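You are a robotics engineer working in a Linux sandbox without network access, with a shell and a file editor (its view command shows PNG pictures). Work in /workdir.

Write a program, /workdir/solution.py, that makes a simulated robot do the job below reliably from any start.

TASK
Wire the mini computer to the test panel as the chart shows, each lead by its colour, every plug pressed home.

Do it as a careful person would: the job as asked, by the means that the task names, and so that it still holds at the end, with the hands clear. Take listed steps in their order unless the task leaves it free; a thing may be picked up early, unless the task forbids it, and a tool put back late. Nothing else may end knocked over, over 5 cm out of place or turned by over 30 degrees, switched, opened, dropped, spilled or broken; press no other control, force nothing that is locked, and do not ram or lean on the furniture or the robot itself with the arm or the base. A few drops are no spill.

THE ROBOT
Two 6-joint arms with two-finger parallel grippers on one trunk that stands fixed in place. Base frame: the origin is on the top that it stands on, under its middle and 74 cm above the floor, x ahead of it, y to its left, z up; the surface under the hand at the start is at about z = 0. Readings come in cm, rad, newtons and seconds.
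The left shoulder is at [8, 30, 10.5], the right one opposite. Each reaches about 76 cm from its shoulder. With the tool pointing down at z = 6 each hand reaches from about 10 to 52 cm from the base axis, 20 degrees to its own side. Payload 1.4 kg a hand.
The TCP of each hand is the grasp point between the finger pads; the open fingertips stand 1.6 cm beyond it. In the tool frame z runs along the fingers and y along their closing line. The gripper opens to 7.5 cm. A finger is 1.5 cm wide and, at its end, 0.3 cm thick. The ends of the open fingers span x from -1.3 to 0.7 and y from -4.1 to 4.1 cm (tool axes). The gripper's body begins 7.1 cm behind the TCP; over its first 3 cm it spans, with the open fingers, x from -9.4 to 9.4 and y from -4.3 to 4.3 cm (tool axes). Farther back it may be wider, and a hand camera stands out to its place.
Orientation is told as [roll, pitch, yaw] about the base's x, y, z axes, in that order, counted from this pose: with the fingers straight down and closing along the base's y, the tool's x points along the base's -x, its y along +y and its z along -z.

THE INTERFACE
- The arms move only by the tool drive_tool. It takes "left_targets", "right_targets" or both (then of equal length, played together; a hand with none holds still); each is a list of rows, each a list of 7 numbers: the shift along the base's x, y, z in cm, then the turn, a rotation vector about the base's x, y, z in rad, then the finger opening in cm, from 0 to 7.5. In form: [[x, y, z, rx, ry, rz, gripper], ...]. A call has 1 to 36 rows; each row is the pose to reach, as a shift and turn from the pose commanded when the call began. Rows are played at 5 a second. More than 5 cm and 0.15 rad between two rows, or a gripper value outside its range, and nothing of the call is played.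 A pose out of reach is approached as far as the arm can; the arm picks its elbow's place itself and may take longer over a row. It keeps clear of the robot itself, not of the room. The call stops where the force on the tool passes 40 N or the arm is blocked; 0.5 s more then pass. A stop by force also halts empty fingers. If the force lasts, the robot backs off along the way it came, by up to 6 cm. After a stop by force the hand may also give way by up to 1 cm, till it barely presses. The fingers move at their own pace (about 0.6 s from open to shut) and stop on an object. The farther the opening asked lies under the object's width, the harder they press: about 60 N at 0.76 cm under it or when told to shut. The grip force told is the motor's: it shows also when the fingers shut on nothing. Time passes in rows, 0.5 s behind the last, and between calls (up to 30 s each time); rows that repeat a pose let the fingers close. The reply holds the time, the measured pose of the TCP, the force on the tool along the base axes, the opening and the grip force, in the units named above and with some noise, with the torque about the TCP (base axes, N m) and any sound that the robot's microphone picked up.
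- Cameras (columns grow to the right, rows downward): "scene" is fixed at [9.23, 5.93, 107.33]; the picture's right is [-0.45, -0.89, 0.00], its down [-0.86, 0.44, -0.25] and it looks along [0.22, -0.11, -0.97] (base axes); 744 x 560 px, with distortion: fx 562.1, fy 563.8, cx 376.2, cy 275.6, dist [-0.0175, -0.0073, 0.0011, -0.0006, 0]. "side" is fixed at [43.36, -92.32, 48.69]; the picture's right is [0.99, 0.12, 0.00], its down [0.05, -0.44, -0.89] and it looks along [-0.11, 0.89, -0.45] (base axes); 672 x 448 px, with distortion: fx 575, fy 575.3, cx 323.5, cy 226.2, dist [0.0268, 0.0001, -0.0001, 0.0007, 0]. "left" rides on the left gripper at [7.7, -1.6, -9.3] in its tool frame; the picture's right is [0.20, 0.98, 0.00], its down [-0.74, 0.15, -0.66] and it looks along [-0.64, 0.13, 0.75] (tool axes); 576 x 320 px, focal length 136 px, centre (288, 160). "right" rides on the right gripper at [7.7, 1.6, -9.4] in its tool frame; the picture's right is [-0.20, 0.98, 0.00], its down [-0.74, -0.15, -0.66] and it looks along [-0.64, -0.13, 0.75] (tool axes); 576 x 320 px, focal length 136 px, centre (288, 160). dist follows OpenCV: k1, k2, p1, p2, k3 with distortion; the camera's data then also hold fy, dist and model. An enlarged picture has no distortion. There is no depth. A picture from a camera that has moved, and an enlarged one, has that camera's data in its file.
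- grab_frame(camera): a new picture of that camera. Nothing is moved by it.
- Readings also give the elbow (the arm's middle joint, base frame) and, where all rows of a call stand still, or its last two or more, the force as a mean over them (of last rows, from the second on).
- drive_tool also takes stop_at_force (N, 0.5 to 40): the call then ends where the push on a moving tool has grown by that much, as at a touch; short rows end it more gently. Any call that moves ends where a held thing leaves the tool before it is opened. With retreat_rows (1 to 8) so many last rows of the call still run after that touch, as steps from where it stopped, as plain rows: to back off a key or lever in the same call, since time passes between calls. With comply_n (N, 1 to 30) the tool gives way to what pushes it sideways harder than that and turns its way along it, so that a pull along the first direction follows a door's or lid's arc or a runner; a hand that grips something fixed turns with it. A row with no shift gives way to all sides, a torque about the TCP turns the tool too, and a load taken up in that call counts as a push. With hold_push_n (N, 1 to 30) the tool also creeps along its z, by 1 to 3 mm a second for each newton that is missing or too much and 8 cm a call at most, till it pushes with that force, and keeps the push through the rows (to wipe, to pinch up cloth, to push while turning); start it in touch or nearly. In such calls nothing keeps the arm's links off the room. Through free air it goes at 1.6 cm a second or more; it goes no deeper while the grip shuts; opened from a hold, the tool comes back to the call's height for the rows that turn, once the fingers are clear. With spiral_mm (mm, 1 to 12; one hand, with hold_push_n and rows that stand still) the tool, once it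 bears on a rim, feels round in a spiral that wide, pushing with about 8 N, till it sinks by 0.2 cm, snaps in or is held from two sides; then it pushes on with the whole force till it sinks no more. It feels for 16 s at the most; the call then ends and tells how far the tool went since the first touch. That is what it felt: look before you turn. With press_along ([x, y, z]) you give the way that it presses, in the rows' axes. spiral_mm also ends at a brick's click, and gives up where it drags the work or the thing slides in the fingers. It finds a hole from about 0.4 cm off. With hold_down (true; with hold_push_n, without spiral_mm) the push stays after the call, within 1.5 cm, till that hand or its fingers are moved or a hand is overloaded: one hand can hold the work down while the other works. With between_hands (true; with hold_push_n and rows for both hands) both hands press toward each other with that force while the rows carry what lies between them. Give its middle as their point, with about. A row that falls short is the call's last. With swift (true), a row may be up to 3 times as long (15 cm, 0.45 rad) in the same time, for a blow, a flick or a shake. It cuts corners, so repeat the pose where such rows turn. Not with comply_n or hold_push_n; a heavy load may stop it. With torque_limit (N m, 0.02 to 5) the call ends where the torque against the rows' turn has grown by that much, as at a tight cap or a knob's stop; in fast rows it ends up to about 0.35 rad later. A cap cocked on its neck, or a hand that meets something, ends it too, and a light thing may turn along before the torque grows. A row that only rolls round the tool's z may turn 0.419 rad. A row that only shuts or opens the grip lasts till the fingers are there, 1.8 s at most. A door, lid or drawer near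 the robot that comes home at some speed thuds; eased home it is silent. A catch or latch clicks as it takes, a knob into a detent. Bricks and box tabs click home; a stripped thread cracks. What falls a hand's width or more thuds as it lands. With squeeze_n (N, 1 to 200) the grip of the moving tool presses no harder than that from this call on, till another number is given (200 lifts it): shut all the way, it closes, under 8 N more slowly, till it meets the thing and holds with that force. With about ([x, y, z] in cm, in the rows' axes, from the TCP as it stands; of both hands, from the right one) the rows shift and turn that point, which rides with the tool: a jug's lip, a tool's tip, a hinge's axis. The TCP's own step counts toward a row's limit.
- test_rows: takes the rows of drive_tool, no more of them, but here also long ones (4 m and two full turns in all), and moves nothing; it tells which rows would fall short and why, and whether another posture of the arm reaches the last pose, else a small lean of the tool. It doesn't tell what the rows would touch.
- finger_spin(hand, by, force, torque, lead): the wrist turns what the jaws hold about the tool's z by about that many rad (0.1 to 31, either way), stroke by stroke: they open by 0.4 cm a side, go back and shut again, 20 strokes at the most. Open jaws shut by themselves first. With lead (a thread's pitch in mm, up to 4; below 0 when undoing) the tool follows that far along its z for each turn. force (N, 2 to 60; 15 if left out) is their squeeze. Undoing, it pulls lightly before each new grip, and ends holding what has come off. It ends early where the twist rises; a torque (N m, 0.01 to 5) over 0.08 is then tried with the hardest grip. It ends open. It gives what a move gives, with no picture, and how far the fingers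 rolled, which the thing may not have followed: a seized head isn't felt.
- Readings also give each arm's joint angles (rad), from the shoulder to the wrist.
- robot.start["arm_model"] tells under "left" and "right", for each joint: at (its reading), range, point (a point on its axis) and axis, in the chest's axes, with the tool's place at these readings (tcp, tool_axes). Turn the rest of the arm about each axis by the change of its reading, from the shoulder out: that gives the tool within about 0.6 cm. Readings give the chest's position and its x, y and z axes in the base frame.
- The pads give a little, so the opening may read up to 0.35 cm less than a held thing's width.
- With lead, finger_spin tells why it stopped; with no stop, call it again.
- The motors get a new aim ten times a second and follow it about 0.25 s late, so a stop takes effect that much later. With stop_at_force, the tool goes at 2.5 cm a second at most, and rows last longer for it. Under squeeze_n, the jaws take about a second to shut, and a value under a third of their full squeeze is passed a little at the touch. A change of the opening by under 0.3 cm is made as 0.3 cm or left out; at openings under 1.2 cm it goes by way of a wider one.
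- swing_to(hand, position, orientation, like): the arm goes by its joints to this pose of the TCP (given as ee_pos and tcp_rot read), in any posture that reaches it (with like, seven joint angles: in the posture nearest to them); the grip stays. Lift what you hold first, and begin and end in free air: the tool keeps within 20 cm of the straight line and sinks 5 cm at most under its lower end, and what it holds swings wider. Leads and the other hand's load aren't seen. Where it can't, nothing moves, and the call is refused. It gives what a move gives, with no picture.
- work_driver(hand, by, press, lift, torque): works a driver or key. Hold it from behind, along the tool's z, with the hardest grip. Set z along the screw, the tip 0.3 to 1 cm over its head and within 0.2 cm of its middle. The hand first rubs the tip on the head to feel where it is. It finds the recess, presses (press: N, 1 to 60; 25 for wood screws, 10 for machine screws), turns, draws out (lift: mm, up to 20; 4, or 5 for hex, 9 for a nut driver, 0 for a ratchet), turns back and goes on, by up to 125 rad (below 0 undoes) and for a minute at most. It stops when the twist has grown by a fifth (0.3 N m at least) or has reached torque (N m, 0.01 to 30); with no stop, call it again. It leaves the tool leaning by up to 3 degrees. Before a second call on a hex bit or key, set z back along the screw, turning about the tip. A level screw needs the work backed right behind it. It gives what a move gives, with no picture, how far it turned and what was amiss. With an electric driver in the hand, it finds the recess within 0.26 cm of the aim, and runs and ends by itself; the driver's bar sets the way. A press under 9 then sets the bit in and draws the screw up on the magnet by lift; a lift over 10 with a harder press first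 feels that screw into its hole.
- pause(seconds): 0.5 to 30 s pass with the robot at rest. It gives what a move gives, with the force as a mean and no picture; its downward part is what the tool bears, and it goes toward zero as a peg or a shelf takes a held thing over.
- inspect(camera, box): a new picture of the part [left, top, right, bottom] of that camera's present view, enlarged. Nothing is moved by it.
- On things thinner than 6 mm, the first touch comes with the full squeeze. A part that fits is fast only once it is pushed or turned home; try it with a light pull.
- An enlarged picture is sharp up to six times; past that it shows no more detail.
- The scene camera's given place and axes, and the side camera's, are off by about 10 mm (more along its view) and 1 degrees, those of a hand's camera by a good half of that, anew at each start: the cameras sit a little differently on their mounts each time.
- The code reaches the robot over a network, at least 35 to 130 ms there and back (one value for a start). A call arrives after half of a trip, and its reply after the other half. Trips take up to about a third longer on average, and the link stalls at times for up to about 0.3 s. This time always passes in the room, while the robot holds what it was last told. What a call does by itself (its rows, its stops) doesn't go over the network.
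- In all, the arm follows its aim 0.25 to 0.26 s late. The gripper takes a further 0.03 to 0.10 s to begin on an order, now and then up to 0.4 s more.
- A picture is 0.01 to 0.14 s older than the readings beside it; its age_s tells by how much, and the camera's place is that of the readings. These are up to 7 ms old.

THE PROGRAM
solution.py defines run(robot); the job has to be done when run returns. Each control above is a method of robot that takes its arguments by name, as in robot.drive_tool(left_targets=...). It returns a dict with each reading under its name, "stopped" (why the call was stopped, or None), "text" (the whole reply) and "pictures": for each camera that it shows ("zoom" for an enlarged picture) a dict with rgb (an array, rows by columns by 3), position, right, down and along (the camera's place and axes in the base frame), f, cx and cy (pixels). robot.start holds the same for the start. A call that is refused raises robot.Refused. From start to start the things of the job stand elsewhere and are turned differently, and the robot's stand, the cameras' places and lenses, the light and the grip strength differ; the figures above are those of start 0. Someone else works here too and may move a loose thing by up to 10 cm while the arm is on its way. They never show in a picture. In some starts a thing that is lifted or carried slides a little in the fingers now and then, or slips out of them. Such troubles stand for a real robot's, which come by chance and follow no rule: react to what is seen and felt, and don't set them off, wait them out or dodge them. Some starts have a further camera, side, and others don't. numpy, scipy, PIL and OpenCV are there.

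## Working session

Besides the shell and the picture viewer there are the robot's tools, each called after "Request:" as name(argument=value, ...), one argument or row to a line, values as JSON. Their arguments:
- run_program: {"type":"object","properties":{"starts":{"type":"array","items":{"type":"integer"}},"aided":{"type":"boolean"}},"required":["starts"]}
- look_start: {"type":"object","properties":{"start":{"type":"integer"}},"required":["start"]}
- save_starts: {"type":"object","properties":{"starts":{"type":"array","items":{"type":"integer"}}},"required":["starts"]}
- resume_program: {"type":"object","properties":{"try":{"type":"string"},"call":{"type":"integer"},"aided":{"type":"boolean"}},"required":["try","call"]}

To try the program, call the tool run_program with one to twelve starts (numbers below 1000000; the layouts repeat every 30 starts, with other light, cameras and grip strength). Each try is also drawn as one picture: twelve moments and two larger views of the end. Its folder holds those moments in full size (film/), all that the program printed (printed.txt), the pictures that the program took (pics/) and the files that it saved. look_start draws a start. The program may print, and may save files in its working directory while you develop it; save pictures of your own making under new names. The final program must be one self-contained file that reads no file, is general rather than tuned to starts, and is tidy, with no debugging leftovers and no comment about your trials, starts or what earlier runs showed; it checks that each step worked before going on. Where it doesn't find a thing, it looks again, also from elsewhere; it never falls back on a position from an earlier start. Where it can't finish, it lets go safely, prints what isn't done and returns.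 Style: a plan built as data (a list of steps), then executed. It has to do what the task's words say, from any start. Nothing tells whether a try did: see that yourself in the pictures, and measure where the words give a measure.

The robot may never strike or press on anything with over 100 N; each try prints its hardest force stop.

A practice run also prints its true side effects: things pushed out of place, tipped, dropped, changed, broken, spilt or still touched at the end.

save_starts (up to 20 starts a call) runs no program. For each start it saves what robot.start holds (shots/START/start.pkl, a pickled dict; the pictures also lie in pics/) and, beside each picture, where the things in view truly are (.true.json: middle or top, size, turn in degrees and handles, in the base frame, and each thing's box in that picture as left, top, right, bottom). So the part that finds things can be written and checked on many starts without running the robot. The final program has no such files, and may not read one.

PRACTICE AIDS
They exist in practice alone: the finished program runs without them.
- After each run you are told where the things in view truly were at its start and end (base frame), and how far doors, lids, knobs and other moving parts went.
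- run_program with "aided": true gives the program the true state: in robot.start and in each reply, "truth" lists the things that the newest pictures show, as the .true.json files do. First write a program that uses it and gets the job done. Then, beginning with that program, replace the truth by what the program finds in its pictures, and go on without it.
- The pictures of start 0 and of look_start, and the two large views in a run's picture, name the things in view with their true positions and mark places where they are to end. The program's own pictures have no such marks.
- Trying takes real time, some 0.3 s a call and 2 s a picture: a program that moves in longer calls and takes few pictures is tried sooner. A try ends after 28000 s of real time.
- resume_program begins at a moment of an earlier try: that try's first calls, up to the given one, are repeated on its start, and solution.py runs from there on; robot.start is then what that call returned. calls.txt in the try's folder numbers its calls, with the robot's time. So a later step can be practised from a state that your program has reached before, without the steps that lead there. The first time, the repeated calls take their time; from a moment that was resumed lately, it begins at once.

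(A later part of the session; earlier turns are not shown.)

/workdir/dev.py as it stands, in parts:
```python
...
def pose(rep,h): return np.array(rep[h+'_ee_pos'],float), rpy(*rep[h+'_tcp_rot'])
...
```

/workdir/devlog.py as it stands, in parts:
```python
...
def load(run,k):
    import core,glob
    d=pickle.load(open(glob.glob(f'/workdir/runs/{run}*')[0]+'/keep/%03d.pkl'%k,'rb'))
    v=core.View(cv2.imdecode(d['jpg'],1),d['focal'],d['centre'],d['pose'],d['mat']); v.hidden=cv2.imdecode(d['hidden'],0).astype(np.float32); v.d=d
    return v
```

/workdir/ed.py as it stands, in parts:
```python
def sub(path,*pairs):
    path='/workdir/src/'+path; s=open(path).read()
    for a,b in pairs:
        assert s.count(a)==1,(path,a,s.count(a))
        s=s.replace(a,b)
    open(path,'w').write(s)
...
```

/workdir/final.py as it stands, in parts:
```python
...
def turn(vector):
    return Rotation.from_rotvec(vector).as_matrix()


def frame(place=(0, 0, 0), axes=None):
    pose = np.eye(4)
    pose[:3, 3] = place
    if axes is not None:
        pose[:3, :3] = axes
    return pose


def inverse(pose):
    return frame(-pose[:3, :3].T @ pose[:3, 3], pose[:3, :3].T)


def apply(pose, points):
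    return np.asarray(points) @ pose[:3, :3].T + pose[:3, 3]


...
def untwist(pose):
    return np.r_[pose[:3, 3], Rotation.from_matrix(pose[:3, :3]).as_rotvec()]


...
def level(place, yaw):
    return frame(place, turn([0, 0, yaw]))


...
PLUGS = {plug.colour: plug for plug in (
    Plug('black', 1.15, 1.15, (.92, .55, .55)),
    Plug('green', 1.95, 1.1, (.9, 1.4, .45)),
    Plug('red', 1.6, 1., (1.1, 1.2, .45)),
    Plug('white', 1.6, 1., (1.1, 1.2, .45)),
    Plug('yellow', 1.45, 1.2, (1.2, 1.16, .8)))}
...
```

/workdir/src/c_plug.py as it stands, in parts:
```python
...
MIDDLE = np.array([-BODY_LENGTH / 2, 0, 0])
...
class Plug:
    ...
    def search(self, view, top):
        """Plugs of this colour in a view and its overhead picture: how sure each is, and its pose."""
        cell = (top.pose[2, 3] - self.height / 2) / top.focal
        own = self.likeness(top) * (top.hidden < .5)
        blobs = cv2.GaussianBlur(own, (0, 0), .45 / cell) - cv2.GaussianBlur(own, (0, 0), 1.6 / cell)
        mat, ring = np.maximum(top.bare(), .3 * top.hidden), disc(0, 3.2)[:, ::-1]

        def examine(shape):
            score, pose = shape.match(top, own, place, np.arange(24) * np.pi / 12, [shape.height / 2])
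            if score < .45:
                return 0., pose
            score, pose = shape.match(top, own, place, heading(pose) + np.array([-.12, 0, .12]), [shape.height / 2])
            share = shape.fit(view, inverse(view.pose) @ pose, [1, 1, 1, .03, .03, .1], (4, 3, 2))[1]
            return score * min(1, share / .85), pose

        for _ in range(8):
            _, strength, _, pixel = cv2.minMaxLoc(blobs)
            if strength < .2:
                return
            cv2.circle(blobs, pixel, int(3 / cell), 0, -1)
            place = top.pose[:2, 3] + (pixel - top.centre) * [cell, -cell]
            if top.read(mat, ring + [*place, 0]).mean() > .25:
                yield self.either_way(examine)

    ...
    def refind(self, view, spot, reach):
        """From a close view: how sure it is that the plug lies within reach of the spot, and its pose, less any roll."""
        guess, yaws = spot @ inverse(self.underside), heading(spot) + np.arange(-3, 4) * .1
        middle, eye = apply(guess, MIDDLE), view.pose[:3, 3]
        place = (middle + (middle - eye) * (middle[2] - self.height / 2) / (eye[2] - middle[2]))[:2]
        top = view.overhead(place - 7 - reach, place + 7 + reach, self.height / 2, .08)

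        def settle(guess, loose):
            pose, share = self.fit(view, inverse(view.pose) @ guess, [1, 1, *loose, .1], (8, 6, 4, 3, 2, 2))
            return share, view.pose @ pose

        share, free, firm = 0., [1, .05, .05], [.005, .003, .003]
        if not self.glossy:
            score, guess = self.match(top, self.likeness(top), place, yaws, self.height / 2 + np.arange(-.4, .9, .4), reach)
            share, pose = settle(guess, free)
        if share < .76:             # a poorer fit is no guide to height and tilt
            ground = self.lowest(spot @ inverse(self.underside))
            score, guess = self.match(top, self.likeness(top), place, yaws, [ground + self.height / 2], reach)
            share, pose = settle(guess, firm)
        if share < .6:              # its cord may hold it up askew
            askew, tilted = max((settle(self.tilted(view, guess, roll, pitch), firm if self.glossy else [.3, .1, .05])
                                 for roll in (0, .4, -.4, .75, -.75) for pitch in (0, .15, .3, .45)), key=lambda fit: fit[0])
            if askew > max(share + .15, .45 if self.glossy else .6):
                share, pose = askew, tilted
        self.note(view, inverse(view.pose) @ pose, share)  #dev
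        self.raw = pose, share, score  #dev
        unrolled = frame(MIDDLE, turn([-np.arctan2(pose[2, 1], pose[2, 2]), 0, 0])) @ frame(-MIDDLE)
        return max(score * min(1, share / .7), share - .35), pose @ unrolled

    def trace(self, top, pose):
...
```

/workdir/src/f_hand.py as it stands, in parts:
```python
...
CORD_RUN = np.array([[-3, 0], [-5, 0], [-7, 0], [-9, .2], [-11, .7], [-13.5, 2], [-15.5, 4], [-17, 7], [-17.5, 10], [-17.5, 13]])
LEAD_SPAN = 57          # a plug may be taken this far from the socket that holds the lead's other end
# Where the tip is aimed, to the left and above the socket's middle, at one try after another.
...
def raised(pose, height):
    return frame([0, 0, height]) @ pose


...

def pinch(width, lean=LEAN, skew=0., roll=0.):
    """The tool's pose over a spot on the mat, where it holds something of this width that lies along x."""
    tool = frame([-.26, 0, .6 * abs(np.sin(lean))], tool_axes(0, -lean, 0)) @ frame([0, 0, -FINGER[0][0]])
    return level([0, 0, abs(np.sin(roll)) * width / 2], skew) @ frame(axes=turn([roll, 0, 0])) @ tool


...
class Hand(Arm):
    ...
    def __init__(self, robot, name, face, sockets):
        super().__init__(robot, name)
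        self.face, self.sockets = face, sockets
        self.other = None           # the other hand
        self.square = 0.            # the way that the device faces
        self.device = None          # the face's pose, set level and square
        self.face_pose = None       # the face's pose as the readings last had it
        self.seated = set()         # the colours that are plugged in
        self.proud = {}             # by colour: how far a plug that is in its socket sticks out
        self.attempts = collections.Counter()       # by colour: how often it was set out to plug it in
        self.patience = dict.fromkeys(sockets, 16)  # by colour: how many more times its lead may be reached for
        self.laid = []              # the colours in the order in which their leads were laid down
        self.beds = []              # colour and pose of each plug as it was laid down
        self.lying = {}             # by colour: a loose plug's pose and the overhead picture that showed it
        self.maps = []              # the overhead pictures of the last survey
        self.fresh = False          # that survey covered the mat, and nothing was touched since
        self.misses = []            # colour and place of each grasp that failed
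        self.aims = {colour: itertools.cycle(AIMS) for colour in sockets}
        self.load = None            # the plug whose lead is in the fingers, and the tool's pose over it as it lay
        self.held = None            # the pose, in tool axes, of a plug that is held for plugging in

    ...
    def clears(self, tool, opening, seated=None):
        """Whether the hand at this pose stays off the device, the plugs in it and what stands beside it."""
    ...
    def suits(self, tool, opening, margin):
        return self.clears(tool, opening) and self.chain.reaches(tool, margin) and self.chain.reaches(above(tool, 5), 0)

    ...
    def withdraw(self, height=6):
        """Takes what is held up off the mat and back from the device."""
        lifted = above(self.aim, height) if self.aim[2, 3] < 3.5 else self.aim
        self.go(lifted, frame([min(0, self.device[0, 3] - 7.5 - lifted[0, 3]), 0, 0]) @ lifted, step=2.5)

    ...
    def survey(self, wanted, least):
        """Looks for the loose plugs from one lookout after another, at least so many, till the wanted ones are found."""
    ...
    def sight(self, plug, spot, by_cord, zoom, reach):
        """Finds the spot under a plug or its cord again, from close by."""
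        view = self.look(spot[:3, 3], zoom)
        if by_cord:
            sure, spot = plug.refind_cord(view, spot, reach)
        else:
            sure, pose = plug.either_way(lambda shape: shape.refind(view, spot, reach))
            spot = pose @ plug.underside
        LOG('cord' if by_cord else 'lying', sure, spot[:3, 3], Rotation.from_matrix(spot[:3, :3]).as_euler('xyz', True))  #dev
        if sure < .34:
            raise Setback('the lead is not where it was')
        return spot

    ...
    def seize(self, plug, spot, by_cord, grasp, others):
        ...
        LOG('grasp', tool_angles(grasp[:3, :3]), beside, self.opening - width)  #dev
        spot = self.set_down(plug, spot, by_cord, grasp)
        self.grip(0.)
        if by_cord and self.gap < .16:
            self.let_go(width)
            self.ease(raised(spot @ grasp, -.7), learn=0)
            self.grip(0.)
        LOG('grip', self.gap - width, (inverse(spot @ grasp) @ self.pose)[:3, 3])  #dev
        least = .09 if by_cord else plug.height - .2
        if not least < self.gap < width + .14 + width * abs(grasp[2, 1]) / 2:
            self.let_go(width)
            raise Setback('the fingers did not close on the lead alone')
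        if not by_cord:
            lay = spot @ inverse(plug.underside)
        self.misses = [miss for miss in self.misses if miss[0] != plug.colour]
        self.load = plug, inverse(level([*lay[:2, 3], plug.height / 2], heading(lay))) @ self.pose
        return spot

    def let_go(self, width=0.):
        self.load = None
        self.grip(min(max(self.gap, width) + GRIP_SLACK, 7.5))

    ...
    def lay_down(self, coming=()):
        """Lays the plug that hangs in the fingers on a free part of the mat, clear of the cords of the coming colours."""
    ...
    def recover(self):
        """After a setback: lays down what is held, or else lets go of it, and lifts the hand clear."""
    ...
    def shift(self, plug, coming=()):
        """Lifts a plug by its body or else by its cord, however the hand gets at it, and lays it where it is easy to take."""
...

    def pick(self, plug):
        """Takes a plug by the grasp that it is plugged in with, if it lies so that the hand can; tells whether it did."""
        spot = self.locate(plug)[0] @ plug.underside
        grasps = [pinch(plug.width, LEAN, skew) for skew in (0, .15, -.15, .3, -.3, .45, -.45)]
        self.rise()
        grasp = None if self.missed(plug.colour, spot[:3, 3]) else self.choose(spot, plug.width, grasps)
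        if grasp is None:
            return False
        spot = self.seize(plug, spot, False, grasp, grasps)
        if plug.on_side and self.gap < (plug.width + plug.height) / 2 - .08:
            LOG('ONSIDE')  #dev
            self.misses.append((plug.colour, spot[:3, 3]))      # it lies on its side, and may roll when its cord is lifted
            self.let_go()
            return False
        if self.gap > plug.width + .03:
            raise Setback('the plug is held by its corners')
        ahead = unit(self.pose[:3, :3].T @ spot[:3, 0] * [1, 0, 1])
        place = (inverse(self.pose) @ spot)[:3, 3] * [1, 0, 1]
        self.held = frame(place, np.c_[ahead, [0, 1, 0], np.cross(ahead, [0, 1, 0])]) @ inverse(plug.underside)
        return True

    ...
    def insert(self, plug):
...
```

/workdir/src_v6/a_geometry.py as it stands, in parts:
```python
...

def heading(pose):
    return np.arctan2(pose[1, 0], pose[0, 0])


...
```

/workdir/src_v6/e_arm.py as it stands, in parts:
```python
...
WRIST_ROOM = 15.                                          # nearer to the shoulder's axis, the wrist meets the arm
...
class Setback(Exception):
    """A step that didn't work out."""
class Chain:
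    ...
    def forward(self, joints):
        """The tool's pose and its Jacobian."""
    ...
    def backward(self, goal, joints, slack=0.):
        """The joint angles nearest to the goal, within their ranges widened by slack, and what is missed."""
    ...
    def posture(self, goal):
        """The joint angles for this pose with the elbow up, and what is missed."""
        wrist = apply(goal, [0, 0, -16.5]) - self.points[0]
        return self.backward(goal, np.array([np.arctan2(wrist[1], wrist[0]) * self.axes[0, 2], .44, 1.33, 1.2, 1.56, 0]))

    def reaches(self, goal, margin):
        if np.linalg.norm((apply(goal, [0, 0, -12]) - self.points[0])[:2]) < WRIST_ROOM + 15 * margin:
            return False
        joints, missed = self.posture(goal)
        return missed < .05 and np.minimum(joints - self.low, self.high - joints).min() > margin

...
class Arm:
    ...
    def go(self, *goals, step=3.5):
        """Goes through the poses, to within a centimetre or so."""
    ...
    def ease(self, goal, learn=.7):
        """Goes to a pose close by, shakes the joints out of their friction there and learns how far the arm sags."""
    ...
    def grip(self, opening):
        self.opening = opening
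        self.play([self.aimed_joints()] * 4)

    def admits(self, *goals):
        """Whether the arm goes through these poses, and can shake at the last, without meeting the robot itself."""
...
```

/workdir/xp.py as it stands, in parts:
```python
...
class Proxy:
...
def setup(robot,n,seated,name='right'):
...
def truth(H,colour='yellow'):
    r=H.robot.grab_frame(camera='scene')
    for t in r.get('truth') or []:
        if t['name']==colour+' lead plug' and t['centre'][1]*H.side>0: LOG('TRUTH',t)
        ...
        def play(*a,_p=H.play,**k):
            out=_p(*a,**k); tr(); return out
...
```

```bash
cd /workdir && cat > /tmp/e.py <<'E'
from ed import *
sub('f_hand.py',
('''def pinch(''','''def rolled(pose, angle):
    return pose @ frame(axes=turn([angle, 0, 0]))


def pinch('''),
('''            self.misses.append((plug.colour, spot[:3, 3]))      # it lies on its side, and may roll when its cord is lifted
            self.let_go()
''','''            self.roll_over()
'''),
('''    def pick(self, plug):''','''    def sweep(self, perch, way):
        """Joint angles that roll the held plug, from this pose, about its length as far as the wrist goes."""
        hold, path = self.load[1], []
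        joints = self.chain.posture(perch @ hold)[0]
        for angle in np.arange(0, 1.55, .1):
            tool = rolled(perch, way * angle) @ hold
            joints, missed = self.chain.backward(tool, joints)
            if missed > .3 or self.chain.cramped(tool, .05) or not self.clears(tool, 1.):
                break
            path.append(joints)
        return path

    def roll_over(self):
        """Twists the cord of the plug that is held on its side, by more than the quarter turn since it springs back."""
        plug, hold = self.load
        lay, neck = self.pose @ inverse(hold), frame([-2.9, 0, 0]) @ hold
        start = raised(rolled(lay, .55 * self.side * WAY) @ neck, .25)
        if self.suits(start, 2.5, .03) and self.admits(start):
            self.let_go()
            self.go(raised(lay @ neck, .4), start, step=1.)
            self.ease(start, learn=0)
            self.grip(0.)
            LOG('neck', self.gap)  #dev
            if not .09 < self.gap < .85:
                raise Setback('the fingers did not close on the cord')
            self.load = plug, neck
            perches = [level([self.device[0, 3] - back, lay[1, 3] + self.side * out, 9], self.side * yaw)
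                       for back in (4, 6, 8) for out in (0, -4, -8, 3) for yaw in (-.8, -.4, 0, .4, .8)]
            path = max((self.sweep(perch, -self.side * WAY) for perch in perches), key=len)
            LOG('sweep', len(path), untwist(self.chain.forward(path[0])[0] @ inverse(neck)))  #dev
            self.withdraw()
            self.play(path + path[-1:] + path[::-1])
        self.lay_down()

    def pick(self, plug):'''),
('LEAD_SPAN = 57 ','WAY = -1\nLEAD_SPAN = 57 '))
sub('e_arm.py',('''    def reaches(self, goal, margin):
        if np.linalg.norm((apply(goal, [0, 0, -12]) - self.points[0])[:2]) < WRIST_ROOM + 15 * margin:
''','''    def cramped(self, goal, margin):
        return np.linalg.norm((apply(goal, [0, 0, -12]) - self.points[0])[:2]) < WRIST_ROOM + 15 * margin

    def reaches(self, goal, margin):
        if self.cramped(goal, margin):
'''))
E
PYTHONPATH=. python3 /tmp/e.py && python3 build.py && cat > solution.py <<'E'
import sys; sys.path.insert(0,'/workdir')
from xp import *
def run(robot):
    H=setup(robot,62,['black','green','white'])
    plug=PLUGS['yellow']
    truth(H)
    for k in range(5):
        try:
            H.survey(['yellow'],2)
            ok=H.pick(plug)
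            LOG('TEST pick',ok,H.gap)
            if ok: H.insert(plug); break
            if H.fresh: H.shift(plug)
        except Setback as s:
            LOG('SETBACK',s); H.recover()
        truth(H)
E
```

```text
(no output)
```

Request:
resume_program(
  try="030_start62",
  call=410,
  aided=true,
)

```text
start 62: the program ran to its end; ended at 891 s after 104 calls; force stops 0; side effects: none; picture: runs/042_start62/film.png
truly, at the start (base frame, cm): black test lead middle [23.0, 2.0, 0.3]; black lead plug middle [20.8, 34.2, 0.6], turned 4.0 degrees; black lead plug middle [25.3, -30.3, 0.6], turned -176.0 degrees; green test lead middle [35.0, -6.4, 0.3]; green lead plug middle [35.4, 25.1, 0.6], turned 12.0 degrees; green lead plug middle [31.6, -38.0, 0.6], turned 175.0 degrees; red test lead middle [16.3, -9.9, 0.2]; red lead plug middle [15.8, 22.6, 0.5], turned 1.0 degrees; red lead plug middle [16.9, -42.3, 0.5], turned -179.0 degrees; white test lead middle [32.1, -11.8, 0.4]; white lead plug middle [30.2, 20.6, 0.5], turned 5.0 degrees; white lead plug middle [35.5, -44.0, 0.5], turned -174.0 degrees; yellow test lead middle [34.8, 1.5, 0.3]; yellow lead plug middle [31.7, 33.6, 0.6], turned 3.0 degrees; yellow lead plug middle [35.4, -30.7, 0.6], turned 178.0 degrees; wiring chart middle [61.3, -12.8, 17.9], turned -91.0 degrees
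truly, at the end (base frame, cm): black test lead middle [26.1, 1.5, 1.6]; black lead plug middle [38.9, 23.0, 4.6], turned -90.0 degrees; black lead plug middle [38.9, -20.0, 4.5], turned -90.0 degrees; green test lead middle [26.5, -3.2, 1.5]; green lead plug middle [38.9, 19.0, 4.5], turned -90.0 degrees; green lead plug middle [38.9, -24.0, 4.5], turned -90.0 degrees; red test lead middle [22.0, -8.4, 1.1]; red lead plug middle [39.0, 14.9, 4.5], turned -89.0 degrees; red lead plug middle [16.7, -39.8, 0.5], turned 178.0 degrees; white test lead middle [27.8, -12.2, 1.8]; white lead plug middle [39.0, 11.0, 4.6], turned -89.0 degrees; white lead plug middle [39.0, -28.0, 4.6], turned -89.0 degrees; yellow test lead middle [25.6, -13.7, 1.3]; yellow lead plug middle [39.0, 7.0, 4.6], turned -89.0 degrees; yellow lead plug middle [25.5, -43.9, 0.9], turned -140.0 degrees; thumb nut middle [25.2, -52.3, 1.6], turned 180.0 degrees
```

```bash
cd /workdir && R=$(ls runs | tail -1); echo $R; grep -E "TRUTH|TEST|missed|SETBACK|STOP|lying|ONSIDE|SHIFT|neck|sweep|bed|DONE" runs/$R/out.txt | cut -c1-160 | head -70
```

```text
042_start62
TRUTH {'name': 'yellow lead plug', 'centre': [26.0, -38.9, 0.7], 'size': [1.4, 1.2, 5.4], 'yaw': -175.0, 'tilt': 90, 'foot_top_z': [0.0, 1.4]}
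lying 0.792 [ 26.5  -39.12   0.75] [  0.     1.57 -90.28]
lying 0.693 [ 26.26 -39.2    0.36] [ -0.    -1.41 -89.78]
ONSIDE
bed [ 30.73 -40.49   0.6 ] -77.349 -3.019
TEST pick False 2.44
TRUTH {'name': 'yellow lead plug', 'centre': [30.8, -39.5, 1.2], 'size': [1.4, 1.2, 5.4], 'yaw': 132.0, 'tilt': 76, 'foot_top_z': [-0.2, 2.7]}
lying 0.807 [ 31.   -40.59   0.58] [ -0.     7.53 -71.23]
lying 0.739 [ 30.77 -39.93   0.92] [  0.    11.4  -72.78]
ONSIDE
neck 0.2
sweep 16 [ 36.57 -41.87   9.    -0.    -0.     0.4 ]
bed [ 31.11 -37.47   0.6 ] -20.054 -2.023
TEST pick False 1.46
TRUTH {'name': 'yellow lead plug', 'centre': [30.8, -36.8, 1.1], 'size': [1.4, 1.2, 5.4], 'yaw': -107.0, 'tilt': 78, 'foot_top_z': [-0.3, 2.5]}
lying 0.747 [ 30.04 -37.79   1.07] [  0.    -2.24 -11.92]
lying 0.861 [ 29.88 -37.78   1.13] [ -0.    -2.44 -11.93]
SETBACK the fingers did not close on the lead alone
TRUTH {'name': 'yellow lead plug', 'centre': [30.3, -37.1, 0.9], 'size': [1.4, 1.2, 5.4], 'yaw': -101.0, 'tilt': 90, 'foot_top_z': [0.0, 1.9]}
TEST pick False 7.45
SHIFT yellow 3 2.076
bed [ 28.11 -43.47   0.6 ] -20.054 -1.987
TRUTH {'name': 'yellow lead plug', 'centre': [25.5, -44.0, 0.9], 'size': [1.4, 1.2, 5.4], 'yaw': -140.0, 'tilt': 90, 'foot_top_z': [0.0, 1.8]}
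lying 0.818 [ 25.25 -44.85   1.1 ] [  0.    -2.68 -51.32]
lying 0.857 [ 25.08 -44.68   1.17] [ -0.    -3.09 -51.1 ]
SETBACK the fingers did not close on the lead alone
TRUTH {'name': 'yellow lead plug', 'centre': [25.5, -43.9, 0.9], 'size': [1.4, 1.2, 5.4], 'yaw': -140.0, 'tilt': 90, 'foot_top_z': [0.0, 1.8]}
```

```bash
cd /workdir && cat > /tmp/e.py <<'E'
from ed import *
sub('c_plug.py',
('''        self.raw = pose, share, score  #dev
        unrolled = frame(MIDDLE, turn([-np.arctan2(pose[2, 1], pose[2, 2]), 0, 0])) @ frame(-MIDDLE)
        return max(score * min(1, share / .7), share - .35), pose @ unrolled
''','''        self.raw = pose, share, score  #dev
        return max(score * min(1, share / .7), share - .35), pose
'''),
('and its pose, less any roll."""','and its pose."""'))
sub('a_geometry.py',('''def heading(pose):''','''def rolled(pose, angle):
    return pose @ frame(axes=turn([angle, 0, 0]))


def heading(pose):'''))
sub('f_hand.py',
('''def rolled(pose, angle):
    return pose @ frame(axes=turn([angle, 0, 0]))


''',''),
('''            spot = pose @ plug.underside
''','''            roll = np.arctan2(pose[2, 1], pose[2, 2])
            spot, self.on_edge = rolled(pose, -roll) @ plug.underside, abs(roll) > .3
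            LOG('roll', 57 * roll)  #dev
'''),
('''        self.load = None            # the plug whose''','''        self.on_edge = False        # the plug last seen from close by lay rolled onto an edge
        self.load = None            # the plug whose'''),
('''        least = .09 if by_cord else plug.height - .2
        if not least < self.gap < width + .14 + width * abs(grasp[2, 1]) / 2:
''','''        least = .09 if by_cord else plug.height - .2
        most = np.hypot(width, plug.height) if self.on_edge and not by_cord else width + .14 + width * abs(grasp[2, 1]) / 2
        if not least < self.gap < most:
'''),
('''        if plug.on_side and self.gap < (plug.width + plug.height) / 2 - .08:
            LOG('ONSIDE')  #dev
            self.roll_over()
            return False
        if self.gap > plug.width + .03:
            raise Setback('the plug is held by its corners')
''','''        narrow, wide = plug.on_side and self.gap < (plug.width + plug.height) / 2 - .08, self.gap > plug.width + .03
        if narrow or (wide and self.on_edge):
            LOG('ONSIDE')  #dev
            self.roll_over()
            return False
        if wide:
            raise Setback('the plug is not held squarely')
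'''),
('.55 * self.side * WAY','-.55 * self.side'),('self.sweep(perch, -self.side * WAY)','self.sweep(perch)'),
('WAY = -1\n',''),('def sweep(self, perch, way):','def sweep(self, perch):'),('rolled(perch, way * angle)','rolled(perch, self.side * angle)'))
E
PYTHONPATH=. python3 /tmp/e.py && python3 build.py && grep -n "side" src/f_hand.py | grep -n "rolled"
```

```text
15:237:            spot, self.on_edge = rolled(pose, -roll) @ plug.underside, abs(roll) > .3
27:403:            tool = rolled(perch, self.side * angle) @ hold
29:414:        start = raised(rolled(lay, -.55 * self.side) @ neck, .25)
```

Request:
resume_program(
  try="030_start62",
  call=410,
  aided=true,
)

```text
start 62: the program ran to its end; ended at 902 s after 109 calls; force stops 1, the hardest at 40 N; side effects: bench yellow lead is still touched; picture: runs/043_start62/film.png
truly, at the start (base frame, cm): black test lead middle [23.0, 2.0, 0.3]; black lead plug middle [20.8, 34.2, 0.6], turned 4.0 degrees; black lead plug middle [25.3, -30.3, 0.6], turned -176.0 degrees; green test lead middle [35.0, -6.4, 0.3]; green lead plug middle [35.4, 25.1, 0.6], turned 12.0 degrees; green lead plug middle [31.6, -38.0, 0.6], turned 175.0 degrees; red test lead middle [16.3, -9.9, 0.2]; red lead plug middle [15.8, 22.6, 0.5], turned 1.0 degrees; red lead plug middle [16.9, -42.3, 0.5], turned -179.0 degrees; white test lead middle [32.1, -11.8, 0.4]; white lead plug middle [30.2, 20.6, 0.5], turned 5.0 degrees; white lead plug middle [35.5, -44.0, 0.5], turned -174.0 degrees; yellow test lead middle [34.8, 1.5, 0.3]; yellow lead plug middle [31.7, 33.6, 0.6], turned 3.0 degrees; yellow lead plug middle [35.4, -30.7, 0.6], turned 178.0 degrees; wiring chart middle [61.3, -12.8,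 17.9], turned -91.0 degrees
truly, at the end (base frame, cm): black test lead middle [26.1, 1.5, 1.6]; black lead plug middle [38.9, 23.0, 4.6], turned -90.0 degrees; black lead plug middle [38.9, -20.0, 4.5], turned -90.0 degrees; green test lead middle [26.5, -3.1, 1.5]; green lead plug middle [38.9, 19.0, 4.5], turned -90.0 degrees; green lead plug middle [38.9, -24.0, 4.5], turned -90.0 degrees; red test lead middle [22.0, -8.4, 1.1]; red lead plug middle [39.0, 14.9, 4.5], turned -89.0 degrees; red lead plug middle [16.7, -39.8, 0.5], turned 178.0 degrees; white test lead middle [28.2, -12.1, 1.8]; white lead plug middle [39.0, 11.0, 4.6], turned -89.0 degrees; white lead plug middle [39.0, -28.0, 4.6], turned -89.0 degrees; yellow test lead middle [26.2, -12.3, 1.3]; yellow lead plug middle [39.0, 7.0, 4.6], turned -89.0 degrees; yellow lead plug middle [32.6, -36.6, 0.8], turned -117.0 degrees; thumb nut middle [25.2, -52.3, 1.6], turned 180.0 degrees
```

```bash
cd /workdir && R=$(ls runs | tail -1); echo $R; grep -E "TRUTH|TEST|missed|SETBACK|STOP|^roll|ONSIDE|SHIFT|neck|sweep|bed|DONE|^grip" runs/$R/out.txt | cut -c1-160 | head -70
```

```text
043_start62
TRUTH {'name': 'yellow lead plug', 'centre': [26.0, -38.9, 0.7], 'size': [1.4, 1.2, 5.4], 'yaw': -175.0, 'tilt': 90, 'foot_top_z': [0.0, 1.4]}
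roll -86.525
roll 2.107
grip -0.33 [ 0.17  0.26 -0.  ]
ONSIDE
bed [ 30.73 -40.49   0.6 ] -77.349 -3.023
TEST pick False 2.44
TRUTH {'name': 'yellow lead plug', 'centre': [30.5, -39.7, 1.0], 'size': [1.4, 1.2, 5.4], 'yaw': 144.0, 'tilt': 81, 'foot_top_z': [-0.2, 2.2]}
roll 4.507
roll 3.267
grip -0.3 [0.12 0.04 0.23]
ONSIDE
bed [ 29.61 -37.47   0.6 ] -20.054 -2.823
TEST pick False 2.44
TRUTH {'name': 'yellow lead plug', 'centre': [29.8, -38.0, 0.7], 'size': [1.4, 1.2, 5.4], 'yaw': -126.0, 'tilt': 90, 'foot_top_z': [0.0, 1.5]}
roll -89.329
roll 1.64
grip -0.3 [-0.16  0.16 -0.11]
ONSIDE
bed [ 23.61 -42.45   0.6 ] -91.673 -2.008
TEST pick False 2.44
TRUTH {'name': 'yellow lead plug', 'centre': [23.9, -41.3, 0.7], 'size': [1.4, 1.2, 5.4], 'yaw': 174.0, 'tilt': 90, 'foot_top_z': [0.0, 1.4]}
roll 5.514
roll 2.481
grip -0.3 [-0.22  0.2  -0.03]
ONSIDE
bed [ 32.61 -43.47   0.6 ] -20.054 -1.556
TEST pick False 2.44
TRUTH {'name': 'yellow lead plug', 'centre': [32.7, -43.0, 0.7], 'size': [1.4, 1.2, 5.4], 'yaw': -131.0, 'tilt': 90, 'foot_top_z': [0.0, 1.5]}
roll 1.169
roll 1.511
STOP stopped in row 6 (right hand): the force on the tool passed its limit at 40 N (the readings are from after the stop); the commanded pose is now the measure
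grip -0.3 [-0.39  0.04  0.1 ]
ONSIDE
neck 0.17
sweep 16 [ 36.57 -44.97   9.    -0.    -0.    -0.  ]
bed [ 32.79 -37.12   0.6 ] -34.377 0.825
TEST pick False 1.46
TRUTH {'name': 'yellow lead plug', 'centre': [32.6, -36.6, 0.8], 'size': [1.4, 1.2, 5.4], 'yaw': -117.0, 'tilt': 84, 'foot_top_z': [-0.1, 1.7]}
```

```bash
cd /workdir; ls; wc -l src/*.py; cat build.py; cat stub.py; cat solution.py
```

```text
__pycache__
an1.py
build.py
core.py
dbundle.py
dev.py
devlog.py
dmodel.py
ed.py
face_left.pkl
face_right.pkl
final.py
fing.pkl
fmodel.py
lay.py
ld.py
lg.sh
lk.py
lying.pkl
mont.py
nt.sh
pics
pmodel.py
pmodel2.py
reach.py
runs
seg.sh
shots
sm.py
sm.sh
solution.py
src
src_v1
src_v2
src_v3
src_v4
src_v4b
src_v5
src_v6
start0
stub.py
t1.py
t10.py
t11.py
t12.py
t13.py
t14.py
t15.py
t16.py
t17.py
t18.py
t19.py
t2.py
t20.py
t21.py
t22.py
t23.py
t24.py
t25.py
t26.py
t3.py
t4.py
t5.py
t6.py
t7.py
t8.py
t9.py
v
vis.py
xp.py
   98 src/a_geometry.py
  184 src/b_view.py
  227 src/c_plug.py
  190 src/d_face.py
  188 src/e_arm.py
  579 src/f_hand.py
  125 src/g_job.py
 1591 total
import glob,sys,re
src=''.join(open(f).read() for f in sorted(glob.glob('/workdir/src/*.py')))
open('/workdir/core.py','w').write(src.replace('import cv2\n','import cv2\nfrom devlog import LOG, CLOCK, NOTE, KEEP, TRUTH, begin  #dev\n',1))
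final=''.join(l for l in src.splitlines(True) if not l.rstrip().endswith('#dev'))
final=re.sub(r'\n\n\n(?=    )','\n\n',final); final=re.sub(r'\n{4,}','\n\n\n',final)
open('/workdir/final.py','w').write(final)
import sys; sys.path.insert(0,'/workdir')
from core import run
import sys; sys.path.insert(0,'/workdir')
from xp import *
def run(robot):
    H=setup(robot,62,['black','green','white'])
    plug=PLUGS['yellow']
    truth(H)
    for k in range(5):
        try:
            H.survey(['yellow'],2)
            ok=H.pick(plug)
            LOG('TEST pick',ok,H.gap)
            if ok: H.insert(plug); break
            if H.fresh: H.shift(plug)
        except Setback as s:
            LOG('SETBACK',s); H.recover()
        truth(H)
```

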